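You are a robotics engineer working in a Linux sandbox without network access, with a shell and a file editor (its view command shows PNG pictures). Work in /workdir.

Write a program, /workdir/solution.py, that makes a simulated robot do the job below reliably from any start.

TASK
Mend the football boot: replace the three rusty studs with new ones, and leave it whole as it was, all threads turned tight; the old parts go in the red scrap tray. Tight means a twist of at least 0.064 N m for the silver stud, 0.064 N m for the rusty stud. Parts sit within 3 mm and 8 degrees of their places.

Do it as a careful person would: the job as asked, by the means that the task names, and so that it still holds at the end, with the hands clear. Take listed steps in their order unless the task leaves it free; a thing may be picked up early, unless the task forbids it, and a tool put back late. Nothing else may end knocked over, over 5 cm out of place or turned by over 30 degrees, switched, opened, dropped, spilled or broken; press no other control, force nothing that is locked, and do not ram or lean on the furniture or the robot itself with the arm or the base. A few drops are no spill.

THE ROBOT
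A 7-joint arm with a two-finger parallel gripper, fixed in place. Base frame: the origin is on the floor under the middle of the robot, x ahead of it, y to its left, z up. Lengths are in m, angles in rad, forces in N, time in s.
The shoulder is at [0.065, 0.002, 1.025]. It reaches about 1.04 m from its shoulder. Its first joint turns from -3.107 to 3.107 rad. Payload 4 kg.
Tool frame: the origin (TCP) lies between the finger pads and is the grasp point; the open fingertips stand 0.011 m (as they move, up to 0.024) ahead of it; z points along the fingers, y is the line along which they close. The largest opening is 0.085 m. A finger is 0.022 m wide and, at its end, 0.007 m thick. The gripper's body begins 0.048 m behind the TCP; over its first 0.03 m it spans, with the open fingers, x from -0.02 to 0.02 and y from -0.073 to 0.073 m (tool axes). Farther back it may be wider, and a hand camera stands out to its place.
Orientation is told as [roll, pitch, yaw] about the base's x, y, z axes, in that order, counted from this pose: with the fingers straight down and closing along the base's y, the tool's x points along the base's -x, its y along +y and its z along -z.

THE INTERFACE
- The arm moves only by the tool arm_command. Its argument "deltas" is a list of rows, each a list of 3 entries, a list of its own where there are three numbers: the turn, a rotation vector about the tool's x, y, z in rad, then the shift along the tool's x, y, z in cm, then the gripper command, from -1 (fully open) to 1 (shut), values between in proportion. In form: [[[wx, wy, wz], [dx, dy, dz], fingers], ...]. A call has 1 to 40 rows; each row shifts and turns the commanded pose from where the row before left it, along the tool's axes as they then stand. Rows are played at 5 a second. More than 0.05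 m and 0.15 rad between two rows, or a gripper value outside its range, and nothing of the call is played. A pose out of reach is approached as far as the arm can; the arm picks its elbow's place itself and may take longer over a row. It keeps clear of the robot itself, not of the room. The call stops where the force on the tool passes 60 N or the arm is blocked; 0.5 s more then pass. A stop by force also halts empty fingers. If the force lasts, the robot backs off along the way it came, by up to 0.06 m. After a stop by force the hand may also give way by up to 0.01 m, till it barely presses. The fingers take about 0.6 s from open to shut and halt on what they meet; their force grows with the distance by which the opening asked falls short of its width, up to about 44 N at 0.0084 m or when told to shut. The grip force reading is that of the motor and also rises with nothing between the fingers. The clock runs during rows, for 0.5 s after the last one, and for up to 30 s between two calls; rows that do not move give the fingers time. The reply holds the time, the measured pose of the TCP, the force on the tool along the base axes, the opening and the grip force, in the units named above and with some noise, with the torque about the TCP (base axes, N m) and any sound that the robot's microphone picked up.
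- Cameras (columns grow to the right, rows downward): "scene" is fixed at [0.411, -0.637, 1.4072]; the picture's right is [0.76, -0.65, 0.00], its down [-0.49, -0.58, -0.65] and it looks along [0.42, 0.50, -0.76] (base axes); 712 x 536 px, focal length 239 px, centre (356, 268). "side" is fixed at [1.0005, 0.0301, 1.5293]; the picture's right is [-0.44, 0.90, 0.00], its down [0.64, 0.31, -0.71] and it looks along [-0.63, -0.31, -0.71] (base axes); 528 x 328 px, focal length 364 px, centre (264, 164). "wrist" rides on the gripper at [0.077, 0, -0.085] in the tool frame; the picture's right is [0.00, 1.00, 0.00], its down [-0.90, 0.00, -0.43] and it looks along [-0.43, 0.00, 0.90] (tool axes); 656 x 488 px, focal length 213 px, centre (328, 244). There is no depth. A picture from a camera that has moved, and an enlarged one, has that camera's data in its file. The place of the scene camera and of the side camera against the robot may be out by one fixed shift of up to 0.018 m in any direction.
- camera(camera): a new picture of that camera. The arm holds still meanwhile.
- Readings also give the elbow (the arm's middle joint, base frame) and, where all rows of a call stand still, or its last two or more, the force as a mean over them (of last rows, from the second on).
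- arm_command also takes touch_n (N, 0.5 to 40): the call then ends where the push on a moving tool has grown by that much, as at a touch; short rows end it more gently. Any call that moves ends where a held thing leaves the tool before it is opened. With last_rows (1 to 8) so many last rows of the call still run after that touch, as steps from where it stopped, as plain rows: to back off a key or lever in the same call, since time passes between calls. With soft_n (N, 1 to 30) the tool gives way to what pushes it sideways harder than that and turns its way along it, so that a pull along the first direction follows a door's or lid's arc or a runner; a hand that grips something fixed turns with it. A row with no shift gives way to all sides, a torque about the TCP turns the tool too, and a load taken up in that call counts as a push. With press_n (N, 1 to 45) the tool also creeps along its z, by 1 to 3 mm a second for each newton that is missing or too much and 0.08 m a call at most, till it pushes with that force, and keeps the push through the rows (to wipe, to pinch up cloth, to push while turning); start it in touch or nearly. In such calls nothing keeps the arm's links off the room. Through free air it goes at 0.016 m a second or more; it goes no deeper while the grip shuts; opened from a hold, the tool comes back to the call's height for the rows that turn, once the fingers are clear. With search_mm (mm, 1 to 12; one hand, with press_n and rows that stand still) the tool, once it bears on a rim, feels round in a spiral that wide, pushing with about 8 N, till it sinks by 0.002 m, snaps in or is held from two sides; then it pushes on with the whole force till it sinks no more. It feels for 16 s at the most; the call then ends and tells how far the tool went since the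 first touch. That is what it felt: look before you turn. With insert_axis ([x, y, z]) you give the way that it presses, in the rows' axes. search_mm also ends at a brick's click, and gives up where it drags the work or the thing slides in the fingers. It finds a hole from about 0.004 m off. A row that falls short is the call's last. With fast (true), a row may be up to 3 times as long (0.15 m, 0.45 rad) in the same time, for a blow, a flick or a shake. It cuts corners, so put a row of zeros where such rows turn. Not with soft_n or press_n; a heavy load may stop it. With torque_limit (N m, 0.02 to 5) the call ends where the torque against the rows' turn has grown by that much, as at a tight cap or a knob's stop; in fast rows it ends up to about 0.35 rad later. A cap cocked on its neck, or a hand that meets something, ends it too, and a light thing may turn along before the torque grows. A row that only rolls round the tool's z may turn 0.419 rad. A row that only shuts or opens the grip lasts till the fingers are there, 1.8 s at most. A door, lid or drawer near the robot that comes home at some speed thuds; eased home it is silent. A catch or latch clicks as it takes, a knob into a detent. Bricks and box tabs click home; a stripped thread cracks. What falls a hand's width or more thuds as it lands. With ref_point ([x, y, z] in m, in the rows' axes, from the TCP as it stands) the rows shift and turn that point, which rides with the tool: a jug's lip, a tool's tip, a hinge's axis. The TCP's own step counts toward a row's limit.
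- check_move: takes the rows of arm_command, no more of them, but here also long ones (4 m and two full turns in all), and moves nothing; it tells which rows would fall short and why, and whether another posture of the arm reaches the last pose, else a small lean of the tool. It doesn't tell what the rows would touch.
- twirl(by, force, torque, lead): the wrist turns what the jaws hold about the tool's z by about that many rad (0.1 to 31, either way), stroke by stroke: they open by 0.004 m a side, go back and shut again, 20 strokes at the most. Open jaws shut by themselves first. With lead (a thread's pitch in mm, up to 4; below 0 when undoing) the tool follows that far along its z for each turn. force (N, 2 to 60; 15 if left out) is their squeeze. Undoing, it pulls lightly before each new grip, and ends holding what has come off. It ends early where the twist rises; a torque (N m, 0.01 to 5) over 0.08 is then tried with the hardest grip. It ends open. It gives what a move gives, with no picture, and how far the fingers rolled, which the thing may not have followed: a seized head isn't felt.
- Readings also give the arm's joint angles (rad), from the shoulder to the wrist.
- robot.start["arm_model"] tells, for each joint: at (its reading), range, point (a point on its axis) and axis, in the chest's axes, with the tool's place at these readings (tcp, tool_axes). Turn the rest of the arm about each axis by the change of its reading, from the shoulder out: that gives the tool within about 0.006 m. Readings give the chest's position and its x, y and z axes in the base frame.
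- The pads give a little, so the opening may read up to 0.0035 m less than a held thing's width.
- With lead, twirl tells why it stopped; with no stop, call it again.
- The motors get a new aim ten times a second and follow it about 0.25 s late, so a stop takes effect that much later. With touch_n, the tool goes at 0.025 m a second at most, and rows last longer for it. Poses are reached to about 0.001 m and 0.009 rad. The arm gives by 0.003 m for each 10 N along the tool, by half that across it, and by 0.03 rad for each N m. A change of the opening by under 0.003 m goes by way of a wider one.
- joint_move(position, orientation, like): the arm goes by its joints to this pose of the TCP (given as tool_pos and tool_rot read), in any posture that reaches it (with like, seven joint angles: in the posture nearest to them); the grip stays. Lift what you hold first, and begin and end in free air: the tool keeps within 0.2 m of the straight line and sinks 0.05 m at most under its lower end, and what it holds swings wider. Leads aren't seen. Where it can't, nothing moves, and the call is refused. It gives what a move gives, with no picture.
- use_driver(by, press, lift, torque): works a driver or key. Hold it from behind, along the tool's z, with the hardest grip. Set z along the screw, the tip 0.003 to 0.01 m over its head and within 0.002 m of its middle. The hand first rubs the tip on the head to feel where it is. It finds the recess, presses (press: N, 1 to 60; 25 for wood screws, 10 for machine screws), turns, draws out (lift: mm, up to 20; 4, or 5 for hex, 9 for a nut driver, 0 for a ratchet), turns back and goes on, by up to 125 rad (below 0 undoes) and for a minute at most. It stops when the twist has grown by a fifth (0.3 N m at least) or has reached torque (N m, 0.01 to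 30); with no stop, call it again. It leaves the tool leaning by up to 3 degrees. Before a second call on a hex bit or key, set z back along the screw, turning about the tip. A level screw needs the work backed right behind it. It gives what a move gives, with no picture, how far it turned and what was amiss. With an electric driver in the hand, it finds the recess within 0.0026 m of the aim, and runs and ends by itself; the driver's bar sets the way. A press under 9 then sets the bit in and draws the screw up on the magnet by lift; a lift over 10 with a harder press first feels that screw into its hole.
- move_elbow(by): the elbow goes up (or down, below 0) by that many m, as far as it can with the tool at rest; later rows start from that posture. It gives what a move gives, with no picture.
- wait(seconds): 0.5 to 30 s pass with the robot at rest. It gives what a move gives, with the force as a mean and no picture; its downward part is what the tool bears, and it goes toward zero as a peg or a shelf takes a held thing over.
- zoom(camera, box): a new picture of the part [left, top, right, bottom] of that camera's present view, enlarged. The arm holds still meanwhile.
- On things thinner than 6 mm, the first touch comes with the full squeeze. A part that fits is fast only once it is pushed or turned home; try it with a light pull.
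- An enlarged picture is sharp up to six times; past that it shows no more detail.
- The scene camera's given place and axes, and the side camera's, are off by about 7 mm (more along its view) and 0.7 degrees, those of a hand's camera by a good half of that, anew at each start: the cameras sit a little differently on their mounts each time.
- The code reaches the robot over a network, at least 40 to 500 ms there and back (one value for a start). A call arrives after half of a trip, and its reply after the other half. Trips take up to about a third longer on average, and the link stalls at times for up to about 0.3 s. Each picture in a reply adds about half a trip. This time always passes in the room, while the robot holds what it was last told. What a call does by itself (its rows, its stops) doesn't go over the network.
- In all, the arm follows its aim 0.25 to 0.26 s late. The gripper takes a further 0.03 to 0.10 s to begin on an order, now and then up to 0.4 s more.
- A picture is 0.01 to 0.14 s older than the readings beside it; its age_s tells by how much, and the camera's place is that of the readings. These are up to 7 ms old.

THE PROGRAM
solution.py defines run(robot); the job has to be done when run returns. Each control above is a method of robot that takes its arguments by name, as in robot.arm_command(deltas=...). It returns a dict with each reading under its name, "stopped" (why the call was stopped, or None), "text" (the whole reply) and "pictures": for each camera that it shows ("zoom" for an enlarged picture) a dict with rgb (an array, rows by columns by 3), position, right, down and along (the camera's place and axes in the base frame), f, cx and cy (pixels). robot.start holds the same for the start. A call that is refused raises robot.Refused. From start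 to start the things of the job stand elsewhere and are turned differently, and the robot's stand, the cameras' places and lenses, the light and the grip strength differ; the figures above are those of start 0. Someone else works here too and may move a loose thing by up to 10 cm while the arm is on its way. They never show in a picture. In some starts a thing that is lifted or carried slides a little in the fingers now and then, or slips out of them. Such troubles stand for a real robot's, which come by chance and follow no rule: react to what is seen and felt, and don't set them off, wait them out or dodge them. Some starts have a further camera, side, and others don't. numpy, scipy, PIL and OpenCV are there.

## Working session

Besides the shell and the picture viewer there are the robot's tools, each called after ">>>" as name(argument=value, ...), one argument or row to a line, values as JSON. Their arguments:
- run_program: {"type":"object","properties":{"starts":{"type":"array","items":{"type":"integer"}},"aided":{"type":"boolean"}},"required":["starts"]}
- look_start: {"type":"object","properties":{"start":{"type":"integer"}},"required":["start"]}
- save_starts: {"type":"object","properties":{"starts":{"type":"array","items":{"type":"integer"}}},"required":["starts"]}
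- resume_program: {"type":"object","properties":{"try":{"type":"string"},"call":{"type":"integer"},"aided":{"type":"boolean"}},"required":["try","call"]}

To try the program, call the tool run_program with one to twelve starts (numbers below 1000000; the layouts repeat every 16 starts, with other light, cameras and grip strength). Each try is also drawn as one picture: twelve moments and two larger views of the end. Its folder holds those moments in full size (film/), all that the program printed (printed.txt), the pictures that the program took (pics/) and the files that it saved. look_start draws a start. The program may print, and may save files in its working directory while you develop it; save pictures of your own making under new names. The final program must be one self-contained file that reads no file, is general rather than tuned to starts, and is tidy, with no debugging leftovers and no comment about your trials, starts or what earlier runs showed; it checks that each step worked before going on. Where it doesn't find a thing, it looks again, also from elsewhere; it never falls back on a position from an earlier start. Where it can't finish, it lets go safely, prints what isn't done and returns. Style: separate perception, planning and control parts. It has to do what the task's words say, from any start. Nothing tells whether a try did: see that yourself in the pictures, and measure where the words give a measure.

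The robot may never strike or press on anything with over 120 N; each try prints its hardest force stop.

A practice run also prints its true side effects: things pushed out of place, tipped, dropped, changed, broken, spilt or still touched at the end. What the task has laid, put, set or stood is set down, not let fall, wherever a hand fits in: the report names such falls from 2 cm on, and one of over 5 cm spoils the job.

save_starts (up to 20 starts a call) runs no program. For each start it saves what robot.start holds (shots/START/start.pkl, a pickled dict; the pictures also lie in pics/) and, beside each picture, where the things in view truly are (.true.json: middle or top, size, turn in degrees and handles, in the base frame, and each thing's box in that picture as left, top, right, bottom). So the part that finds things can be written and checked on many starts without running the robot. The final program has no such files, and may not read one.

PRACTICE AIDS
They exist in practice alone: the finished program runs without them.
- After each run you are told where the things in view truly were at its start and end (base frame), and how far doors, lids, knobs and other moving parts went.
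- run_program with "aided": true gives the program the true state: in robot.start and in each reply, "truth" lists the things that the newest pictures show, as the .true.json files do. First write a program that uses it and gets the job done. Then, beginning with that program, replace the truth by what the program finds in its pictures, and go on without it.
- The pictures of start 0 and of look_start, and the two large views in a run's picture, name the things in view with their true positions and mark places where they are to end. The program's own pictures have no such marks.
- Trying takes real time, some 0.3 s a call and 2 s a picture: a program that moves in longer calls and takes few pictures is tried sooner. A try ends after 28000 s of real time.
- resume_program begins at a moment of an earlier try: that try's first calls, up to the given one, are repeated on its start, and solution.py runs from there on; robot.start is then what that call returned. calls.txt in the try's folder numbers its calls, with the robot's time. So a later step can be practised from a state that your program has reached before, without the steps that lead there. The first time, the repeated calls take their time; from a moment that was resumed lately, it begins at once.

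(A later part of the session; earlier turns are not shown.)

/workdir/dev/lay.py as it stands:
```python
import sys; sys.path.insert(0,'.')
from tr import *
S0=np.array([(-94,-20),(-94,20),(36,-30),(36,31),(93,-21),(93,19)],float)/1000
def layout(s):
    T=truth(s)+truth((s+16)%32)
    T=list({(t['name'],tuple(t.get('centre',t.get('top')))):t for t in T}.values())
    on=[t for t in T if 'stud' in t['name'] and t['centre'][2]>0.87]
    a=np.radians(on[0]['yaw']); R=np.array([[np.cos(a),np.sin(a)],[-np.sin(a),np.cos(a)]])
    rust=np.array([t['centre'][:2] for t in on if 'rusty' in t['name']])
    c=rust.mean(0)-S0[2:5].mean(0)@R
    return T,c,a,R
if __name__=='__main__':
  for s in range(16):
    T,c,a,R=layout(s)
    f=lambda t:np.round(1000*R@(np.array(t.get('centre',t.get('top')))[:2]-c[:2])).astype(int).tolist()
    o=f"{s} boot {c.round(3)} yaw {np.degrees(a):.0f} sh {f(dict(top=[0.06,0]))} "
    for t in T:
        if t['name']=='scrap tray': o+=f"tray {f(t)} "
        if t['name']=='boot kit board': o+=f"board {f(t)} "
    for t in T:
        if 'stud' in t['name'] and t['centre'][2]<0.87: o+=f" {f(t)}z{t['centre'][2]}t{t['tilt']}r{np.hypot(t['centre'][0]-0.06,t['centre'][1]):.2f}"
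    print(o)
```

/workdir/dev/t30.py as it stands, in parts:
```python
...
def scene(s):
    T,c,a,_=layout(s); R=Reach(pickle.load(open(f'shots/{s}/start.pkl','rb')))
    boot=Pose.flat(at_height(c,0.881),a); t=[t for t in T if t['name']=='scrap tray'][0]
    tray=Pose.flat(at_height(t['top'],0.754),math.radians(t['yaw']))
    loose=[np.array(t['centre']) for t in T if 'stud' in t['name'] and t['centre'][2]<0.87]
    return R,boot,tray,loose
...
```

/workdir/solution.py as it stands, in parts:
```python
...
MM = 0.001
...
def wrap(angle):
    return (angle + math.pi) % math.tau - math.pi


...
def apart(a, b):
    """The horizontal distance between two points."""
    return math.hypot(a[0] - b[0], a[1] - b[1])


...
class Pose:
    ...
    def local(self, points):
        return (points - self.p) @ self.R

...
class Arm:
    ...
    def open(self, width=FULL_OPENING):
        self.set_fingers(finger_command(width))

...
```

```bash
cd /workdir && cat parts/40_arm.py; sed -n 300,316p parts/50_job.py; cat runs/020_start106/printed.txt; ls runs/020_start106 | head; cat dev/j1.py dev/rec.py dev/load.py
```

```text
# ======================================================================================
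# Control: the arm, its fingers and its camera
# ======================================================================================

def finger_command(opening):
    return float(np.clip(1 - 2 * opening / FULL_OPENING, -1.0, 1.0))


def subdivide(start, path, stride):
    """A path with so many poses put in that each is one row from the one before."""
    poses = [start]
    for pose in path:
        here = poses[-1]
        shift, rotation = pose.p - here.p, turn_vector(here.R.T @ pose.R)
        count = math.ceil(max(np.linalg.norm(shift) / stride, np.linalg.norm(rotation) / 0.14) - 1e-3)
        poses += [Pose(here.p + shift * k / count, here.R @ turn(rotation * k / count))
                  for k in range(1, count + 1)]
    return poses[1:]


class Arm:
    """The robot's controls, with its latest readings."""
    TOUCH = 3.0
    ARRIVED = 9 * MM

    def __init__(self, robot):
        self.robot = robot
        self.reading = robot.start
        self.lens = robot.start["pictures"]["wrist"]
        self.mount = np.zeros(6)
        self.fingers = finger_command(self.opening)
        self.aim = self.pose           # the commanded pose, as far as it can be told
        self.strained = False          # whether the arm has fallen short of a pose

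    @property
    def pose(self):
        rotation = Rotation.from_euler("xyz", self.reading["tool_rot"]).as_matrix()
        return Pose(np.array(self.reading["tool_pos"], float), rotation @ FINGERS_DOWN)

    @property
    def opening(self):
        return self.reading["grip_width"]

    @property
    def holding(self):
        """Whether the shut fingers have something as wide as a stud between them."""
        return self.fingers == 1.0 and 13 * MM < self.opening < 28 * MM

    def call(self, control, **arguments):
        """Works one control; returns why it stopped early, or None."""
        self.reading = getattr(self.robot, control)(**arguments)
        if self.reading["stopped"] or control != "arm_command" or "out of reach" in self.reading["text"]:
            self.aim = self.pose
        return self.reading["stopped"]

    def play(self, poses, **guards):
        """Commands one row for each of the poses; returns why it stopped early, or None."""
        steps = [a.inverse() @ b for a, b in zip([self.aim] + poses, poses)]
        self.aim = poses[-1]
        stopped = self.call("arm_command", **guards, deltas=[
            [turn_vector(step.R).tolist(), (100 * step.p).tolist(), self.fingers] for step in steps])
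        miss = self.aim.inverse() @ self.pose
        share = 0.35 if self.aim.gap(self.pose) < self.ARRIVED else 1.0
        self.aim = self.aim @ Pose(share * miss.p, turn(share * turn_vector(miss.R)))
        return stopped

    def follow(self, path, stride=0.045, **guards):
        """Moves through these poses; returns why it didn't get to the last one, or None.
        Where the arm falls a little short on the way, it goes on from there."""
        shortfalls = 0
        while path := subdivide(self.aim, path, stride):
            stopped = self.play(path[:40], **guards)
            if stopped:
                return stopped
            gaps = [self.pose.gap(pose) for pose in path[:40]]
            done = len(gaps)
            if gaps[-1] > self.ARRIVED:
                done = 1 + int(np.argmin(gaps))
                shortfalls += 1
                if shortfalls > 5 or done == len(path) or min(gaps) > 3 * self.ARRIVED:
                    self.strained = True
                    return "the arm fell short of a pose"
            path = path[done:]
        return None

    def settle(self, goal):
        """Takes out what is left of the way to a goal."""
        for _ in range(4):
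            miss = goal.inverse() @ self.pose
            there = (np.linalg.norm(miss.p * [1, 1, 0.6]) < 0.9 * MM
                     and np.abs(turn_vector(miss.R)).max() < 0.012)
            if there or self.follow([goal]):
                break

    def feel(self, path, stride):
        """Creeps along a path; returns whether it felt a touch on the way."""
        stopped = self.follow(path, stride, touch_n=self.TOUCH)
        if stopped and "as much as was asked" not in stopped:
            raise Trouble(f"a move was stopped: {stopped}")
        return bool(stopped)

    def unwind(self):
        """Rolls the hand back to the middle of its last joint's range."""
        angle = self.reading["joint angles"][6]
        count = math.ceil(abs(angle) / 0.35)
        if count > 1:
            self.play([self.aim @ Pose.flat(np.zeros(3), angle * (k + 1) / count) for k in range(count)])

    def set_fingers(self, command):
        self.fingers = command
        self.call("arm_command", deltas=[[[0, 0, 0], [0, 0, 0], command]] * 2)

    def open(self, width=FULL_OPENING):
        self.set_fingers(finger_command(width))

    def shut(self):
        self.set_fingers(1.0)

    def unfold(self, pose, bearing):
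        """Goes to a pose in the posture with the elbow up and the joints in mid-range."""
        angles = Rotation.from_matrix(pose.R @ FINGERS_DOWN).as_euler("xyz")
        self.call("joint_move", position=pose.p.tolist(), orientation=angles.tolist(),
                  like=[bearing, 0.4, 0.0, 1.3, 0.0, 1.4, 0.0])
        self.strained = False

    def twirl(self, angle, force, **limits):
        """Turns a stud on its thread; returns how far the fingers rolled and why it stopped."""
        stopped = self.call("twirl", by=angle, force=force,
                            lead=math.copysign(THREAD_PITCH_MM, angle), **limits)
        self.fingers = 1.0 if "still held" in (stopped or "") else finger_command(self.opening)
        return abs(self.reading["fingers rolled"]), stopped or ""

    def picture(self, points=None):
        """A view from the hand's camera, enlarged to frame these points if any are given."""
        if points is None:
            reply = self.robot.camera(camera="wrist")["pictures"]["wrist"]
        else:
            reply = self.robot.zoom(camera="wrist", box=self.frame(points))["pictures"]["zoom"]
        return View(reply, self.mount, self.pose, self.opening)

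    def frame(self, points):
        """The box of the whole picture that shows these points."""
        camera = self.pose @ CAMERA
        whole = View(dict(self.lens, position=camera.p, right=camera.R[:, 0], down=camera.R[:, 1],
                          along=camera.R[:, 2]), self.mount)
        size = np.array(whole.rgb.shape[1::-1], float)
        pixels = np.clip(whole.project(points.reshape(-1, 3)), 0, size)
        low, high = pixels.min(axis=0), pixels.max(axis=0)
        half = size / 2 * np.clip(((high - low) / size).max(), 1 / 6, 0.98)
        middle = np.clip((low + high) / 2, half, size - half)
        return np.concatenate([middle - half, middle + half]).tolist()


            if not arm.feel(self.reach.glide(arm.pose, goal, 0.012), stride):
                return False
            if touched_at is not None and np.linalg.norm(arm.pose.p - touched_at) < 1.5 * MM:
                break
            touched_at, stride = arm.pose.p, min(stride, 2 * MM)
        return True

    def back_off(self, direction=None):
        pose = self.arm.pose
        goal = hovering(self.reach, pose, -pose.axis if direction is None else direction)
        self.arm.follow(self.reach.glide(pose, goal, 0.008))

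    def take(self, kind, held):
        """Notes that the fingers have shut on a stud."""
        self.bench.held, self.held_kind = in_jaws(held, self.arm.opening), kind
        self.last_held_at, self.misses_with_hold = self.arm.pose.p, 0

scrap: a move was stopped: stopped in row 34: the held thing left the tool; the commanded pose is now the measured one
retrieve: the stud has slipped out of the fingers
fetch: a stud is no longer where it was seen
fetch: a stud lies where the hand can't get at it
fetch: a stud lies where the hand can't get at it
fetch: a stud lies where the hand can't get at it
fetch: a stud lies where the hand can't get at it
fetch: a stud lies where the hand can't get at it
fetch: a stud lies where the hand can't get at it
fetch: a stud lies where the hand can't get at it
fetch: a stud lies where the hand can't get at it
Not done - empty sockets: 1
calls.txt
film
film.png
pics
printed.txt
solution.py
def _wrap(cls,name,r,show=None):
    fn=getattr(cls,name) if cls else globals()[name]
    def w(*a,**k):
        old=r.tag
        if cls: r.tag=name; r.log('>>',name,[np.round(x,3).tolist() if isinstance(x,(np.ndarray,float,int)) else x if isinstance(x,str) else '' for x in a[1:]])
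        t=time.process_time()
        try: o=fn(*a,**k)
        except Trouble as e: r.log('!!',name,e); raise
        finally: r.tag=old
        if show: r.log('  =',name,show(o,*a),'%.1fs'%(time.process_time()-t))
        return o
    w.__name__=name
    setattr(cls,name,w) if cls else globals().__setitem__(name,w)
def _mm(v): return np.round(np.array(v)*1000,1).tolist()
def instrument(r):
    def near(p):
        T=[t for t in getattr(r,'now',[]) if 'stud' in t['name']]
        if not T: return ''
        t=min(T,key=lambda t:np.linalg.norm(np.array(t['centre'])-p)); return f"true {t['name'][0]} d={_mm(p-t['centre'])} tilt {t['tilt']}"
    def st(s): return f"{_mm(s.apply(STUD_MIDDLE))} tilt {math.degrees(angle_between(s.axis,UP)):.1f} {near(s.apply(STUD_MIDDLE))}"
    for n in 'find_boot look_at_boot look_at_tray inspect search socket_is_filled'.split(): _wrap(Bench,n,r)
    _wrap(None,'scrap_in_tray',r,lambda o,v,t:[_mm(t.local(p)[:2]) for p in o])
    for n in 'measure_hold pick_up hover_over_socket unscrew scrap retrieve fetch bring_new set_aside insert tighten recover let_go review'.split(): _wrap(Job,n,r)
    _play=Arm.play
    def play(s,poses,**k):
        o=_play(s,poses,**k); m=poses[-1].inverse()@s.pose; r.log('   e',_mm(m.p),_mm(turn_vector(m.R)),o[:20] if o else ''); return o
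    Arm.play=play
    _wrap(Job,'lower',r,lambda o,*a:_mm(o))
    _wrap(None,'calibrate',r,lambda o,v,*a:o and (len(v),_mm(o[0].p),round(math.degrees(o[0].heading),1),_mm(o[1])))
    def sc(v,s):
        sh=square(12)[::2,::2].reshape(-1,3); a=np.linalg.norm(sh,axis=1); S=np.array([stud_scores(x,stud_cues(x,s.p),s,sh) for x in v])
        return S[:,a.argmin()].mean(),np.percentile(S[:,a>4*MM],95,axis=1).mean()
    _wrap(None,'is_stud',r,lambda o,v,s:"%s %d views %.2f chance %.2f %s"%(o,len(v),*sc(v,s),st(s)))
    _wrap(None,'fit_again',r,lambda o,v,s:f"{o[1]:.2f} moved {_mm(o[0].p-s.p)} {st(o[0])}")
    _wrap(None,'fit_held',r,lambda o,v,h:f"{o[1]:.2f} p {_mm(o[0].p)} was {_mm(h.p)} slant {slant(o[0]):.3f} was {slant(h):.3f} {st(v.tool@o[0])}")
    _wrap(None,'stud_in_socket',r,lambda o,v,s:f"{o} {near(s+0.008*UP)}")
    _wrap(Bench,'survey',r,lambda o,*a:f"{len(o[0])} views {len(o[1])} spots "+' '.join(str(_mm(p[:2])) for p in o[1][:6]))
    _wrap(None,'fit_boot',r,lambda o,v,b,*a:f"{o[2]:.2f} n {len(o[1][0])} moved {_mm(o[0].p-b.p)} {math.degrees(wrap(o[0].heading-b.heading)):.2f} at {_mm(o[0].p)}")
    _wrap(None,'plan_grasp',r,lambda g,R,sp,s,steps,*a:(lambda o:f"{'END' if g[0] is ENDWISE else 'ASKEW' if g[0] is ASKEW else ''} lean {angle_between(o.axis,-UP):.2f} held {_mm((o.inverse()@s).p)} q {np.round(R.wrist(o),2)} clear {sp.clearance([o],hand_points(g[0].opening))*1000:.0f} step {steps.clearance(o.apply(finger_ends(g[0])))*1000:.0f} spare {R.spare(o)*1000:.0f}")(g[1]))
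    _wrap(None,'plan_placement',r,lambda o,*a:o and (a[4],_mm(o[0]),round(o[1],2)))
_run=run
def run(robot):
    r=Rec(robot); instrument(r)
    try: _run(r)
    except Exception: traceback.print_exc(); r.log(traceback.format_exc())
    r.save(boot=(np.zeros(3),0),mount=np.zeros(6))
import pickle, time, traceback
class Rec:
    """dev wrapper: logs calls, keeps the truth and the picture numbers"""
    def __init__(s,robot):
        s.r=robot; s.start=robot.start; s.Refused=robot.Refused; s.n=0; s.f=open('log.txt','w'); s.truth={}; s.pics=[]; s.tag=''; s.last=robot.start; s.note(robot.start)
    def note(s,o):
        if o.get('truth') is not None: s.now=o['truth']
    def log(s,*a): print(*a,file=s.f,flush=True)
    def __getattr__(s,name):
        fn=getattr(s.r,name)
        def call(**kw):
            s.n+=1; t=time.time()
            try: o=fn(**kw)
            except Exception as e: s.log(s.n,name,'EXC',e); raise
            s.note(o)
            k={a:(len(b) if a=='deltas' else np.round(b,3).tolist() if not isinstance(b,str) else b) for a,b in kw.items()}
            if o.get('pictures'):
                for c,p in o['pictures'].items(): s.pics.append(dict(n=s.n,tag=s.tag,pic={a:b for a,b in p.items() if a!='rgb'},jpg=cv2.imencode('.png',np.asarray(p['rgb']))[1],p=s.last['tool_pos'],rot=s.last['tool_rot'],w=s.last['grip_width'],truth=o.get('truth')))
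                s.log(s.n,name,s.tag,k)
            else:
                s.last=o if 'tool_pos' in o else s.last
                extra=[l for l in o['text'].split('\n') if not l.startswith(('chest','elbow','joint angles','joints allow','clock','tool_','wrist_f','torque','grip','truth'))]
                s.log(s.n,name,k,'t',o.get('clock'),o.get('tool_pos'),o.get('tool_rot'),'w',o.get('grip_width'),'F',o.get('wrist_force'),'q',o.get('joint angles'),' ; '.join(extra)[:400])
            return o
        return call
    def save(s,**kw): pickle.dump(dict(pics=s.pics,**kw),open('rec.pkl','wb'))
import glob,json,pickle,sys,os,time
sys.path.insert(0,'/workdir')
for _f in sorted(glob.glob('/workdir/parts/*.py')): exec(compile(open(_f).read(),_f,'exec'))
np.set_printoptions(precision=4,suppress=True,linewidth=160)
def tool_of(pic):
    c=Pose(np.array(pic['position'],float),np.array([pic['right'],pic['down'],pic['along']],float).T)
    return c@CAMERA.inverse()
def load_pic(path):
    j=json.load(open(path.replace('.png','.json'))); j['rgb']=cv2.imread(path)[...,::-1].copy(); return j
def bgr(view): return np.ascontiguousarray(view.rgb[...,::-1]).clip(0,255).astype(np.uint8)
def draw(im,view,pts,col=(0,255,0),sp=0.001):
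    P,N=outline(view,pts,sp)
    for p in view.project(P): cv2.circle(im,tuple(np.round(p).astype(int)),1,col,-1)
def tile(ims,out,cols,scale=1.0):
    ims=[cv2.resize(i,None,fx=scale,fy=scale,interpolation=cv2.INTER_AREA if scale<1 else cv2.INTER_CUBIC) for i in ims]
    h=max(i.shape[0] for i in ims); w=max(i.shape[1] for i in ims); rows=-(-len(ims)//cols)
    M=np.zeros((rows*h,cols*w,3),np.uint8)
    for k,i in enumerate(ims): M[k//cols*h:k//cols*h+i.shape[0],k%cols*w:k%cols*w+i.shape[1]]=i if i.ndim==3 else i[...,None]
    cv2.imwrite(out,M)
def load_run(d,fixz=True,tags=None,ns=None):
    rec=pickle.load(open(f'/workdir/runs/{d}/rec.pkl','rb')); V=[]
    mount=np.array(rec['mount']); p,h=rec['boot']; p=np.array(p)
    cal=[l for l in open(f'/workdir/runs/{d}/log.txt') if '= calibrate (' in l]
    if cal:
        c=eval(cal[-1].split('calibrate')[1].rsplit(' ',1)[0]); p=np.array(c[1])*MM; h=math.radians(c[2]); mount=np.array(c[3])*MM; fixz=False
    if fixz:
        dz=0.881-p[2]; p[2]=0.881; mount[:3]+=np.array([0,0,-dz])@CAMERA.R
    for r in rec['pics']:
        if (tags and r['tag'] not in tags) or (ns and not ns[0]<=r['n']<=ns[1]): continue
        pic=dict(r['pic'],rgb=cv2.imdecode(r['jpg'],1))
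        tool=Pose(np.array(r['p']),Rotation.from_euler('xyz',r['rot']).as_matrix()@FINGERS_DOWN)
        v=View(pic,mount,tool,r['w']); v.tag=r['tag']; v.truth=r['truth']; v.n=r['n']; V.append(v)
    return Pose.flat(p,h),V
def closes(V):
    G={}
    for v in V:
        if v.tag.startswith('close'): G.setdefault(v.tag,[]).append(v)
    return [(np.array(k.split()[1:4],float),g) for k,g in G.items()]
def crop(v,c,half=0.024,size=200):
    u=v.project(c); r=half*v.scale(c); g=np.linspace(-r,r,size); px=u+np.stack(np.meshgrid(g,g),-1)
    return np.ascontiguousarray(sample(v.rgb,px)[...,::-1]).clip(0,255).astype(np.uint8)
```

```bash
cd /workdir && wc -l runs/020_start106/calls.txt && sed -n '1,5p;330,372p' runs/020_start106/calls.txt | cut -c1-150; ls runs/020_start106/pics | tail -5; ls runs | tail -30; cat mk.sh st.sh lg.sh dev/d1.py
```

```text
470 runs/020_start106/calls.txt
1 5.2 s joint_move
2 6.1 s arm_command
3 6.3 s camera
4 9.5 s arm_command
5 9.7 s camera
330 1401.4 s arm_command
331 1461.4 s twirl
332 1463.3 s arm_command
333 1466.1 s arm_command
334 1467.7 s arm_command
335 1469.5 s arm_command
336 1469.7 s zoom
337 1470.1 s zoom
338 1472.1 s arm_command
339 1474.6 s arm_command
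340 1475.5 s arm_command
341 1476.5 s arm_command
342 1514.6 s twirl
343 1517.0 s arm_command
344 1518.2 s arm_command
345 1520.2 s arm_command
346 1520.4 s zoom
347 1529.8 s arm_command
348 1531.1 s arm_command
349 1531.3 s zoom
350 1533.5 s arm_command
351 1533.7 s zoom
352 1535.6 s arm_command
353 1535.8 s zoom
354 1537.9 s arm_command
355 1538.0 s zoom
356 1540.8 s arm_command
357 1541.0 s zoom
358 1553.8 s arm_command
359 1554.0 s zoom
360 1562.1 s arm_command
361 1563.5 s arm_command
362 1563.7 s zoom
363 1565.9 s arm_command
364 1566.1 s zoom
365 1567.8 s arm_command
366 1568.1 s zoom
367 1570.9 s arm_command
368 1571.2 s zoom
369 1574.0 s arm_command
370 1574.2 s zoom
371 1584.9 s arm_command
372 1585.1 s zoom
509_wrist.png
511_zoom.json
511_zoom.png
513_zoom.json
513_zoom.png
018_start66
018_start69
018_start70
018_start72
018_start76
018_start77
019_start80
019_start81
019_start82
019_start83
019_start85
019_start86
019_start88
019_start89
019_start90
019_start92
019_start93
019_start94
020_start100
020_start101
020_start102
020_start103
020_start104
020_start105
020_start106
020_start107
020_start108
020_start109
020_start110
020_start111
#!/bin/bash
# mk.sh [dev tail files...]
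cd /workdir; cat parts/*.py "$@" > solution.py; python3 -m py_compile solution.py && wc -l solution.py
#!/bin/bash
# st.sh run : story of a run (steps, fits, troubles)
grep -E "^(>> (unscrew|scrap|retrieve|fetch|bring_new|set_aside|insert|tighten|let_go|review)|DROP|!! |  = (plan_grasp|lower|scrap_in_tray|is_stud True [23]|fit_again|fit_held))" runs/$1/log.txt | awk '/^!!/{if(prev)next; prev=1; print; next}{prev=0; print}' | sed -e 's/\.[0-9]\([],]\)/\1/g; s/, / /g; s/ [0-9.]*s$//; s/ \[\]$//; s/^  = //; s/views //; s/ q \[[^]]*\]//' | cut -c1-${2:-120}
#!/bin/bash
# lg.sh run from to : compact log
sed -n "/^$2 /,/^$3 /p" runs/$1/log.txt | sed -e "s/arm_command {'deltas': /mv{/; s/ zoom \([a-z_]*\) .*/ zoom/; s/ camera \([a-z_]*\) .*/ cam/; s/mean force: \[[^]]*\]//; s/out of reach, approached as far as the arm can/OOR/; s/; the commanded pose is now the measured one//; s/'touch_n': 3.0/T/; s/, / /g" | { if [ -z "$4" ]; then sed -e 's/ q \[[^]]*\]//; s/ F \[[^]]*\]//'; else cat; fi; } | cut -c1-260

# dev stress test: lets go of carried studs on the way, to practise the recovery
_run2=_run
def _run(r):
    rng=np.random.default_rng(int(np.asarray(r.start['pictures']['wrist']['rgb']).sum())%2**31)
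    job=Job(r); count=collections.Counter(); _play=Arm.play
    def studs():
        o=r.r.camera(camera='scene'); T=[t for t in o.get('truth') or [] if 'stud' in t['name']]
        return [(t['name'][0],np.array(t['centre']),t['tilt']) for t in T]
    def play(s,poses,**k):
        key=(job.held_kind,job.removed,job.bench.sockets.count('empty'))
        if job.bench.held is None or k or len(poses)<8 or r.tag not in('scrap','bring_new') or count[key]>=1:
            return _play(s,poses,**k)
        count[key]+=1; before=studs(); i=int(rng.integers(2,len(poses)-1)); slow=rng.random()<0.5
        a,b=poses[:i],poses[i:i+3]
        if slow: a=subdivide(s.aim,a,0.012)[:37]; b=subdivide(a[-1],b,0.012)[:3]
        steps=[x.inverse()@y for x,y in zip([s.aim]+a+b,a+b)]; op=finger_command(0.034)
        s.call('arm_command',deltas=[[turn_vector(t.R).tolist(),(100*t.p).tolist(),1.0 if n<len(a) else op] for n,t in enumerate(steps)])
        s.fingers=op; s.aim=s.pose; s.call('wait',seconds=6); after=studs()
        new=[(n,_mm(job.bench.boot.local(c)),t,round(apart(c,a[-1].p),3)) for n,c,t in after if n==job.held_kind[0] and all(np.linalg.norm(c-x[1])>0.004 for x in before)]
        r.log('DROP',job.held_kind,'slow' if slow else 'fast','from',_mm(job.bench.boot.local(a[-1].p)),'v',_mm((b[0].p-a[-1].p)*5),'->',new)
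        return 'the held thing left the tool (test)'
    Arm.play=play
    job.run()
```

```bash
cd /workdir && cat parts/21_boot.py; ls dev; cat dev/t40.py
```

```text
# ======================================================================================
# Perception: the boot
# ======================================================================================

def blueness(rgb):
    return (rgb[..., 2] - rgb[..., 0]) / (rgb[..., 2] + rgb[..., 0] + 20)


def on_sole(points):
    """Which points, given in the boot's frame, lie within the sole's outline."""
    x, left, right = SOLE_EDGES.T
    return ((points[..., 1] < np.interp(points[..., 0], x, left))
            & (points[..., 1] > np.interp(points[..., 0], x, right)))


def sole_likeness(view, boot):
    """How well a pose explains the picture: white on the sole, but not around it."""
    points = grid(np.arange(-0.15, 0.151, 0.005), np.arange(-0.06, 0.061, 0.004), SOLE_LEVEL)
    points = points[view.shows(view.project(boot.apply(points)))]
    pixels = view.project(boot.apply(points))
    white = on_sole(points)
    for solid in [STRIPE] + [HEAD + socket for socket in SOCKETS]:
        white &= ~covered(view, boot.apply(solid), pixels)
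    if white.sum() < 300:
        return 0.0
    return np.corrcoef(white, sample(view.rgb, pixels).min(axis=1) + 1e-3 * pixels[:, 0])[0, 1]


def spot_boot(view):
    """A rough pose of the boot, from the blue stripe on its white sole; or None."""
    labels, count = ndimage.label(blueness(blur(view.rgb, 0.6)) > 0.2)
    found = [(0.6, None)]
    for label in np.flatnonzero(np.bincount(labels.ravel())[1:] > 60) + 1:
        pixels = np.argwhere(labels == label)[:, ::-1]
        if view.ray(pixels)[:, 2].max() > -0.2:
            continue
        points = view.on_level(pixels, view.position[2] - 1.0)
        middle = points.mean(axis=0)
        _, spread, axes = np.linalg.svd(points - middle, full_matrices=False)
        if 3.5 < spread[0] / (spread[1] + 1e-9) < 8:
            drop = 0.278 * STRIPE_LENGTH / (spread[0] / math.sqrt(len(points)))
            middle = view.position + (middle - view.position) * drop
            for forward in (axes[0], -axes[0]):
                boot = Pose.flat(middle, azimuth_of(forward))
                boot = boot.shifted(-boot.R @ STRIPE_MIDDLE)
                found.append((sole_likeness(view, boot), boot))
    return max(found, key=lambda entry: entry[0])[1]


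def boot_edges(view, boot, reach, hidden=()):
    """Edges of the stripe and of the sockets' rings against the white sole.
    Returns the points of the model, the pixels found for them and the normals there,
    and the number of points that were in view."""
    brightness = blur(view.rgb[..., :2].mean(axis=2), 0.8)
    beside = boot.apply(STRIPE_MIDDLE + (STRIPE - STRIPE_MIDDLE) * [1.1, 2.0, 0])
    white = np.percentile(sample(brightness, view.project(beside)), 70)
    solids = [STRIPE] + [SOCKET_RING + socket for socket in SOCKETS]
    points, normals = map(np.vstack, zip(*(outline(view, boot.apply(s), 1.5 * MM) for s in solids)))
    pixels = view.project(points)
    seen = view.shows(pixels)
    for solid in hidden:
        seen &= ~covered(view, solid, pixels, 1.0)
    scale = view.scale(boot.p)
    edges, strength = find_edges(brightness, pixels, normals, max(reach * scale, 2.0), signed=True)
    good = seen & (strength > 0.03 * white)
    good &= sample(brightness, edges + normals * max(2.0, 1.5 * MM * scale)) > 0.6 * white
    return (boot.local(points[good]), edges[good], normals[good]), seen.sum()


def edge_gaps(view, pose, edges):
    """By how many pixels the edges of a model at a pose miss those that were found."""
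    points, pixels, normals = edges
    return ((view.project(pose.apply(points)) - pixels) * normals).sum(axis=1)


def fit_boot(view, boot, studded, held=None, keep_level=True):
    """Refines the boot's pose in one view.  Returns it with its edges and with the share
    of the visible edges that it explains."""
    free = np.array([1, 1, not keep_level, 1]) * MM
    for reach in (6 * MM, 4 * MM, 2 * MM, 1.2 * MM):
        hidden = [boot.apply(HEAD + SOCKETS[k]) for k in studded]
        if held is not None:
            hidden.append((view.tool @ held).apply(1.2 * STUD))
        edges, seen = boot_edges(view, boot, reach, hidden)
        if len(edges[0]) < 25:
            return boot, edges, 0.0

        def moved(x, start=boot):
            return Pose.flat(start.p + (x * free)[:3], start.heading + 10 * (x * free)[3])

        boot = moved(least_squares(lambda x: np.append(edge_gaps(view, moved(x), edges), 0.2 * x),
                                   np.zeros(4), loss="soft_l1", f_scale=0.5).x)
    close = np.abs(edge_gaps(view, boot, edges)) < max(0.4 * MM * view.scale(boot.p), 0.6)
    return boot, edges, close.sum() / seen


def calibrate(views, rough):
    """The boot's pose and the camera's mounting error, from views from several sides."""
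    used, found = [], []
    for view in views:
        boot = spot_boot(view)
        if boot is not None:
            boot, edges, share = fit_boot(view, boot, range(len(SOCKETS)), keep_level=False)
            if share > 0.5:
                used.append(view)
                found.append(edges)
    if len(used) < len(views) - 1:
        return None

    def gaps(x):
        for view in used:
            view.set_mount(x[4:] * MM)
        boot = Pose.flat(rough.p + x[:3] * MM, rough.heading + x[3] * MM)
        return np.concatenate([edge_gaps(v, boot, e) for v, e in zip(used, found)] + [x[4:] / 10])

    fit = least_squares(gaps, np.zeros(10), loss="soft_l1", f_scale=0.5)
    misses = np.split(np.abs(fit.fun), np.cumsum([len(edges[0]) for edges in found]))[:-1]
    if max(np.median(miss) for miss in misses) > 0.7:
        return None
    return Pose.flat(rough.p + fit.x[:3] * MM, rough.heading + fit.x[3] * MM), fit.x[4:] * MM


def rustiness(rgb):
    return (rgb[..., 0] - rgb[..., 1]) / (rgb[..., 0] + rgb[..., 1] + 10)


def socket_contents(view, boot):
    """For each socket: "rusty", "silver" or "empty"; None where the view doesn't show it."""
    contents = []
    for socket in SOCKETS:
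        top, rim = (view.project(boot.apply(socket + lathe([ring]))) for ring in ((18, 3), (0, 7)))
        if view.shows(top).mean() < 0.8 or view.shows(rim).mean() < 0.8:
            contents.append(None)
        elif (blueness(sample(view.rgb, rim)) > 0.2).mean() > 0.6:
            contents.append("empty")
        else:
            contents.append("rusty" if np.median(rustiness(sample(view.rgb, top))) > 0.2 else "silver")
    return contents


base.py
c1.py
d1.py
e1.py
e2.py
e3.py
e4.py
e5.py
e6.py
e7.py
e8.py
e9.py
fake.py
geo.pkl
geo.py
geo2.py
geo3.py
j1.py
lay.py
load.py
rec.py
st.py
t1.py
t10.py
t11.py
t12.py
t13.py
t14.py
t15.py
t16.py
t17.py
t18.py
t19.py
t2.py
t20.py
t21.py
t22.py
t23.py
t24.py
t25.py
t26.py
t27.py
t28.py
t29.py
t3.py
t30.py
t31.py
t32.py
t33.py
t34.py
t35.py
t36.py
t37.py
t38.py
t39.py
t4.py
t40.py
t41.py
t5.py
t6.py
t7.py
t8.py
t9.py
import sys; sys.argv=['x','none']
exec(open('/workdir/dev/t30.py').read())
E=pickle.load(open('/workdir/v/steps.pkl','rb'))
for n,e in enumerate(E):
    s=Pose(*e['stud']); boot=Pose.flat(*e['boot']); lay=int(e['run'][-2:])%16
    V=[View(p,m,Pose(*t),w) for p,m,t,w in e['views']]
    st=Steps(V[0],s,boot.p[2]+PLATE_LEVEL)
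    if st.distances[60-22:60+23,60-22:60+23].min()>0: continue
    s=fit_loose(V,s.apply(STUD_MIDDLE),[min((boot.p[2]+l for l in (TABLE_LEVEL,BOARD_LEVEL,PLATE_LEVEL)),key=lambda z:abs(z-s.apply(STUD)[:,2].min()))])
    if s is None: print(n,'none'); continue
    R,_,tray,_=scene(lay); sp=Space(boot_blocks(boot,range(6))+tray_blocks(tray),0.784); kind=stud_kind(V,s); t0=time.time()
    try: g,o=plan_grasp(R,sp,s,st,kind=='silver')
    except Trouble: print(n,kind,'no grasp'); continue
    print(n,kind,'tilt %.0f'%math.degrees(angle_between(s.axis,UP)),'END' if g is ENDWISE else 'ASKEW' if g is ASKEW else '',f"lean {angle_between(o.axis,-UP):.2f} held {np.round((o.inverse()@s).p/MM)} clear {sp.clearance([o],hand_points(g.opening))*1000:.0f} step {st.clearance(o.apply(finger_ends(g)))*1000:.0f} {time.time()-t0:.1f}s",flush=True)
```

```bash
cd /workdir && ls runs/020_start106/film; cat dev/t30.py; ls shots/10/pics; cat shots/10/pics/000_scene.true.json | head -c 2500
```

```text
00_0s.png
01_26s.png
02_54s.png
03_91s.png
04_201s.png
05_361s.png
06_466s.png
07_710s.png
08_974s.png
09_1234s.png
10_1541s.png
11_1827s.png
__name__='x'
exec(open('/workdir/dev/load.py').read())
from lay import layout
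st=pickle.load(open('shots/13/start.pkl','rb'))
def scene(s):
    T,c,a,_=layout(s); R=Reach(pickle.load(open(f'shots/{s}/start.pkl','rb')))
    boot=Pose.flat(at_height(c,0.881),a); t=[t for t in T if t['name']=='scrap tray'][0]
    tray=Pose.flat(at_height(t['top'],0.754),math.radians(t['yaw']))
    loose=[np.array(t['centre']) for t in T if 'stud' in t['name'] and t['centre'][2]<0.87]
    return R,boot,tray,loose
def trays():
  for s in range(16):
    R,boot,tray,loose=scene(s); scrap=[]; o=f'{s:2d} '
    held=in_jaws(Pose(0.0235*UP,FINGERS_DOWN),0.018); body=hand_points(0.018,held)
    for k in (2,3,4):
        sp=Space(boot_blocks(boot,[j for j in range(6) if j not in range(2,k+1)])+tray_blocks(tray)+[stud_block(p,.011) for p in loose+scrap],0.784)
        start=hovering(R,turning_pose(R,boot.apply(SOCKETS[k])),UP); t0=time.time()
        pl=plan_placement(R,sp,start,held,'as held',tray_places(tray,boot,scrap),0.4)
        goal=hovering(R,resting_pose(R,held,'as held',pl[1],pl[0]),UP); path=route_into_tray(R,sp,body,boot,tray,start,goal)
        P=subdivide(start,path,0.012); S=np.array([(p@held).apply(STUD_MIDDLE) for p in P]); L=tray.local(S); out=(np.abs(L[:,:2])-TRAY_HALF).max(axis=1)
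        high=L[:,2]>0.065; B=boot.local(S); j=np.flatnonzero(high)[-1]
        o+=f"| at {np.round(tray.local(pl[0])[:2]/MM).astype(int)} rows {len(P)} high {high.sum()} gap {out[high].min()/MM:.0f} down {np.round(B[j,:2]/MM).astype(int)} clr {sp.clearance(P,body)/MM:.0f} ok {int(all(R.allows(p,1) for p in P))} {time.time()-t0:.1f}s "
        scrap.append(pl[0]+0.012*UP)
    print(o)
if sys.argv[1]=="trays": trays()
class NoSteps:
    def clearance(s,p): return math.inf
def under():
  for s in map(int,sys.argv[2:]):
    R,boot,tray,loose=scene(s); sp=Space(boot_blocks(boot,range(6))+tray_blocks(tray),0.784); rng=np.random.default_rng(0)
    start=viewpoint(R,at_height(boot.p,1.056),boot.p,0.0); print('layout',s,'r',round(apart(boot.p,R.shoulder),2))
    for y in (55,45,35,25,-25,-35,-45,-55):
        o=f'{y:4d} '
        for x in (-90,-30,40,100):
            place=boot.apply(np.array([x*MM,y*MM,PLATE_LEVEL]))
            if sp.distance(place+0.012*UP)<0.008: o+='   #    '; continue
            st=tilted_stud(place,math.pi/2,rng.uniform(0,math.tau)); st=st.shifted((place[2]-st.apply(STUD)[:,2].min())*UP)
            try: g,p=plan_grasp(R,sp,st,NoSteps(),False)
            except Trouble: o+='   -    '; continue
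            h=hovering(R,p,-p.axis); r=''
            for a,b,body in ((start,h,hand_points(g.opening)),(h,start,hand_points(g.width,p.inverse()@st))):
                try:
                    P=subdivide(a,route(R,sp,body,a,b),0.01); r+='.' if all(R.allows(q,1) for q in P) and sp.clearance(P,body)>0 else 'a' if sp.clearance(P,body)>0 else 'C'
                except Trouble: r+='X'
            o+=f"{'E' if g is ENDWISE else 'A' if g is ASKEW else ' '}{angle_between(p.axis,-UP):.2f}{r} "
        print(o,flush=True)
if len(sys.argv)>1 and sys.argv[1]=='under': under()
000_scene.json
000_scene.png
000_scene.true.json
000_side.json
000_side.png
000_side.true.json
000_wrist.json
000_wrist.png
000_wrist.true.json
{"time_s": 0.0, "things": [{"name": "silver stud", "centre": [0.291, -0.562, 0.766], "size": [0.019, 0.019, 0.024], "yaw": -62.0, "tilt": 0, "foot_top_z": [0.754, 0.778], "box": [297, 482, 305, 492]}, {"name": "silver stud", "centre": [0.588, -0.496, 0.766], "size": [0.019, 0.019, 0.024], "yaw": -77.0, "tilt": 0, "foot_top_z": [0.754, 0.778], "box": [362, 376, 368, 383]}, {"name": "silver stud", "centre": [0.279, -0.498, 0.766], "size": [0.019, 0.019, 0.024], "yaw": -163.0, "tilt": 0, "foot_top_z": [0.754, 0.778], "box": [278, 463, 286, 472]}, {"name": "silver stud", "centre": [0.439, -0.542, 0.887], "size": [0.019, 0.019, 0.024], "yaw": -135.0, "tilt": 0, "foot_top_z": [0.875, 0.899], "box": [333, 420, 341, 430]}, {"name": "silver stud", "centre": [0.544, -0.382, 0.887], "size": [0.019, 0.019, 0.024], "yaw": -135.0, "tilt": 0, "foot_top_z": [0.875, 0.899], "box": [325, 345, 332, 352]}, {"name": "silver stud", "centre": [0.572, -0.411, 0.887], "size": [0.019, 0.019, 0.024], "yaw": -135.0, "tilt": 0, "foot_top_z": [0.875, 0.899], "box": [339, 345, 345, 353]}, {"name":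 "rusty stud", "centre": [0.445, -0.467, 0.887], "size": [0.019, 0.019, 0.024], "yaw": -135.0, "tilt": 0, "foot_top_z": [0.875, 0.899], "box": [316, 394, 324, 403]}, {"name": "rusty stud", "centre": [0.488, -0.51, 0.887], "size": [0.019, 0.019, 0.024], "yaw": -135.0, "tilt": 0, "foot_top_z": [0.875, 0.899], "box": [340, 394, 347, 403]}, {"name": "rusty stud", "centre": [0.411, -0.514, 0.887], "size": [0.019, 0.019, 0.024], "yaw": -135.0, "tilt": 0, "foot_top_z": [0.875, 0.899], "box": [317, 420, 325, 429]}, {"name": "scrap tray", "top": [0.658, -0.269, 0.758], "size": [0.124, 0.104], "yaw": -135.0}]}
```

View /workdir/runs/020_start106/film/11_1827s.png

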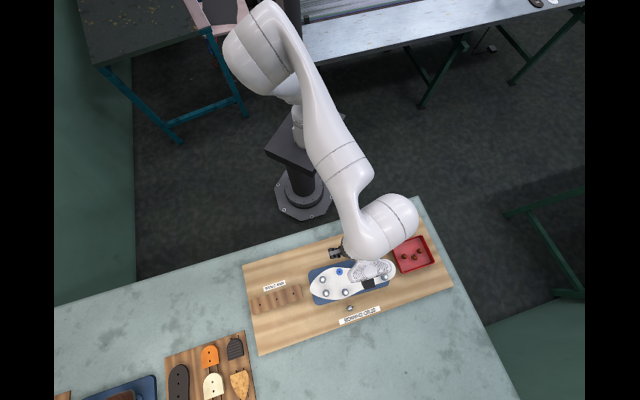

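```bash
cd /workdir; grep -n "def open_places" -A22 parts/23_studs.py; grep -n "class Steps" -A45 parts/23_studs.py; cat dev/lay.py; cat > dev/t42.py <<'EOF'
import sys; sys.argv=['x','none']
exec(open('/workdir/dev/t30.py').read())
for s in range(16):
    R,boot,tray,loose=scene(s)
    print(s,'r %.3f'%apart(boot.p,R.shoulder),'shoulder',np.round(boot.local(R.shoulder)[:2]/MM),'tray',np.round(boot.local(tray.p)[:2]/MM),round(math.degrees(wrap(tray.heading-boot.heading))),'loose',[np.round(boot.local(p)[:2]/MM).astype(int).tolist() for p in loose])
EOF
python3 dev/t42.py; nproc
```

```text
import sys; sys.path.insert(0,'.')
from tr import *
S0=np.array([(-94,-20),(-94,20),(36,-30),(36,31),(93,-21),(93,19)],float)/1000
def layout(s):
    T=truth(s)+truth((s+16)%32)
    T=list({(t['name'],tuple(t.get('centre',t.get('top')))):t for t in T}.values())
    on=[t for t in T if 'stud' in t['name'] and t['centre'][2]>0.87]
    a=np.radians(on[0]['yaw']); R=np.array([[np.cos(a),np.sin(a)],[-np.sin(a),np.cos(a)]])
    rust=np.array([t['centre'][:2] for t in on if 'rusty' in t['name']])
    c=rust.mean(0)-S0[2:5].mean(0)@R
    return T,c,a,R
if __name__=='__main__':
  for s in range(16):
    T,c,a,R=layout(s)
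    f=lambda t:np.round(1000*R@(np.array(t.get('centre',t.get('top')))[:2]-c[:2])).astype(int).tolist()
    o=f"{s} boot {c.round(3)} yaw {np.degrees(a):.0f} sh {f(dict(top=[0.06,0]))} "
    for t in T:
        if t['name']=='scrap tray': o+=f"tray {f(t)} "
        if t['name']=='boot kit board': o+=f"board {f(t)} "
    for t in T:
        if 'stud' in t['name'] and t['centre'][2]<0.87: o+=f" {f(t)}z{t['centre'][2]}t{t['tilt']}r{np.hypot(t['centre'][0]-0.06,t['centre'][1]):.2f}"
    print(o)
0 r 0.633 shoulder [  27. -633.] tray [-255.  -20.] 0 loose [[120, -96], [-32, 99], [245, 89], [-33, 98]]
1 r 0.533 shoulder [ -23. -533.] tray [-255.  -20.] 0 loose [[370, -26], [339, 21], [194, 47]]
2 r 0.565 shoulder [  20. -565.] tray [-255.  -20.] 0 loose [[-69, 119], [409, 15], [69, -127]]
3 r 0.538 shoulder [  78. -533.] tray [-255.  -20.] 0 loose [[385, -84], [256, 57], [166, 96]]
4 r 0.633 shoulder [  27. -633.] tray [-255.  -20.] 0 loose [[-26, -101], [84, -119], [299, 14]]
5 r 0.488 shoulder [ -73. -482.] tray [-255.  -20.] 0 loose [[16, 100], [374, 66], [123, -120]]
6 r 0.536 shoulder [  62. -532.] tray [-255.  -20.] 0 loose [[395, 36], [428, -9], [60, 86]]
7 r 0.633 shoulder [  27. -632.] tray [-255.  -20.] 0 loose [[203, -127], [211, -89], [249, -78]]
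8 r 0.583 shoulder [  27. -583.] tray [-255.  -20.] 0 loose [[64, -128], [-53, -95], [238, 36]]
9 r 0.633 shoulder [  28. -632.] tray [-255.  -20.] 0 loose [[249, 83], [393, 2], [372, -95]]
10 r 0.633 shoulder [ -22. -632.] tray [-255.  -19.] 0 loose [[212, -72], [-45, 92], [175, -125]]
11 r 0.587 shoulder [  78. -582.] tray [-255.  -19.] 0 loose [[261, 54], [25, -100], [388, -40]]
12 r 0.483 shoulder [ -22. -483.] tray [ 38. 129.] -1 loose [[-62, -124], [227, -112], [315, 63]]
13 r 0.683 shoulder [ -22. -682.] tray [-255.  -20.] 0 loose [[84, -120], [226, -128], [308, -65]]
14 r 0.637 shoulder [  78. -633.] tray [-255.  -20.] 0 loose [[307, -64], [278, 84], [351, 42]]
15 r 0.547 shoulder [ 128. -532.] tray [-255.  -20.] 0 loose [[139, -111], [236, 84], [333, -94]]
2
```

```bash
cd /workdir && grep -n "def open_places\|class Steps" parts/*.py; grep -h -A18 "def open_places" parts/*.py; grep -h -A42 "class Steps" parts/*.py; grep -n "\.boot\b" parts/50_job.py | wc -l
```

```text
parts/22_tray.py:86:class Steps:
parts/22_tray.py:112:def open_places(views, boot):
def open_places(views, boot):
    """Places on the board that the boot stands on with nothing else within 3.5 cm."""
    around = grid(np.arange(-400, 401) * MM, np.arange(-250, 251) * MM, BOARD_LEVEL)
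    points = boot.apply(around)
    marks = [ground_marks(view, points) for view in views]
    from_plate = (np.abs(around[..., :2]) - [0.14, 0.06]).max(axis=2)
    beside = (from_plate > 0.01) & (from_plate < 0.04)
    wood = np.median(np.vstack([tint[seen & beside] for tint, _, seen in marks]), axis=0)
    plain = np.zeros(points.shape[:2], bool)
    for tint, sharp, seen in marks:
        alike = seen & ~sharp & (np.linalg.norm(tint - wood, axis=2) < 0.14)
        plain |= ndimage.distance_transform_edt(np.pad(alike, 1))[1:-1, 1:-1] > 35
    return points[::20, ::20][plain[::20, ::20]]


class Steps:
    """Where the ground around a stud has an edge or another colour than on most sides of it,
    and so may be a step higher, up to `top`."""
    SPAN = 60

    def __init__(self, view, stud, top):
        self.middle = at_height(stud.apply(STUD_MIDDLE), top)
        around = square(self.SPAN)
        tint, _, seen = ground_marks(view, stud.apply(STUD_MIDDLE) + around)
        beside = seen & (np.abs(np.linalg.norm(around, axis=2) - 17 * MM) < 4 * MM)
        usual = commonest(tint[beside]) if beside.any() else tint
        points = at_height(self.middle, stud.apply(STUD)[:, 2].min()) + around
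        tint, sharp, seen = ground_marks(view, points)
        seen &= ~covered(view, stud.apply(STUD), view.project(points), 3 * MM * view.scale(stud.p))
        other = np.linalg.norm(tint - usual, axis=2) > 0.14
        step = ~without_specks(~without_specks(seen & (other | sharp), 30), 300)
        step[0, 0] = True
        self.distances = MM * (ndimage.distance_transform_edt(~step)
                               - ndimage.distance_transform_edt(step)).astype(np.float32)

    def clearance(self, points):
        """How far the low ones of some points keep from the steps; negative on a step."""
        low = points[points[:, 2] < self.middle[2] + 1 * MM] - self.middle
        return sample(self.distances, low[:, :2] / MM + self.SPAN).min() if len(low) else math.inf


def open_places(views, boot):
    """Places on the board that the boot stands on with nothing else within 3.5 cm."""
    around = grid(np.arange(-400, 401) * MM, np.arange(-250, 251) * MM, BOARD_LEVEL)
    points = boot.apply(around)
    marks = [ground_marks(view, points) for view in views]
    from_plate = (np.abs(around[..., :2]) - [0.14, 0.06]).max(axis=2)
    beside = (from_plate > 0.01) & (from_plate < 0.04)
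    wood = np.median(np.vstack([tint[seen & beside] for tint, _, seen in marks]), axis=0)
    plain = np.zeros(points.shape[:2], bool)
    for tint, sharp, seen in marks:
        alike = seen & ~sharp & (np.linalg.norm(tint - wood, axis=2) < 0.14)
        plain |= ndimage.distance_transform_edt(np.pad(alike, 1))[1:-1, 1:-1] > 35
    return points[::20, ::20][plain[::20, ::20]]


36
```

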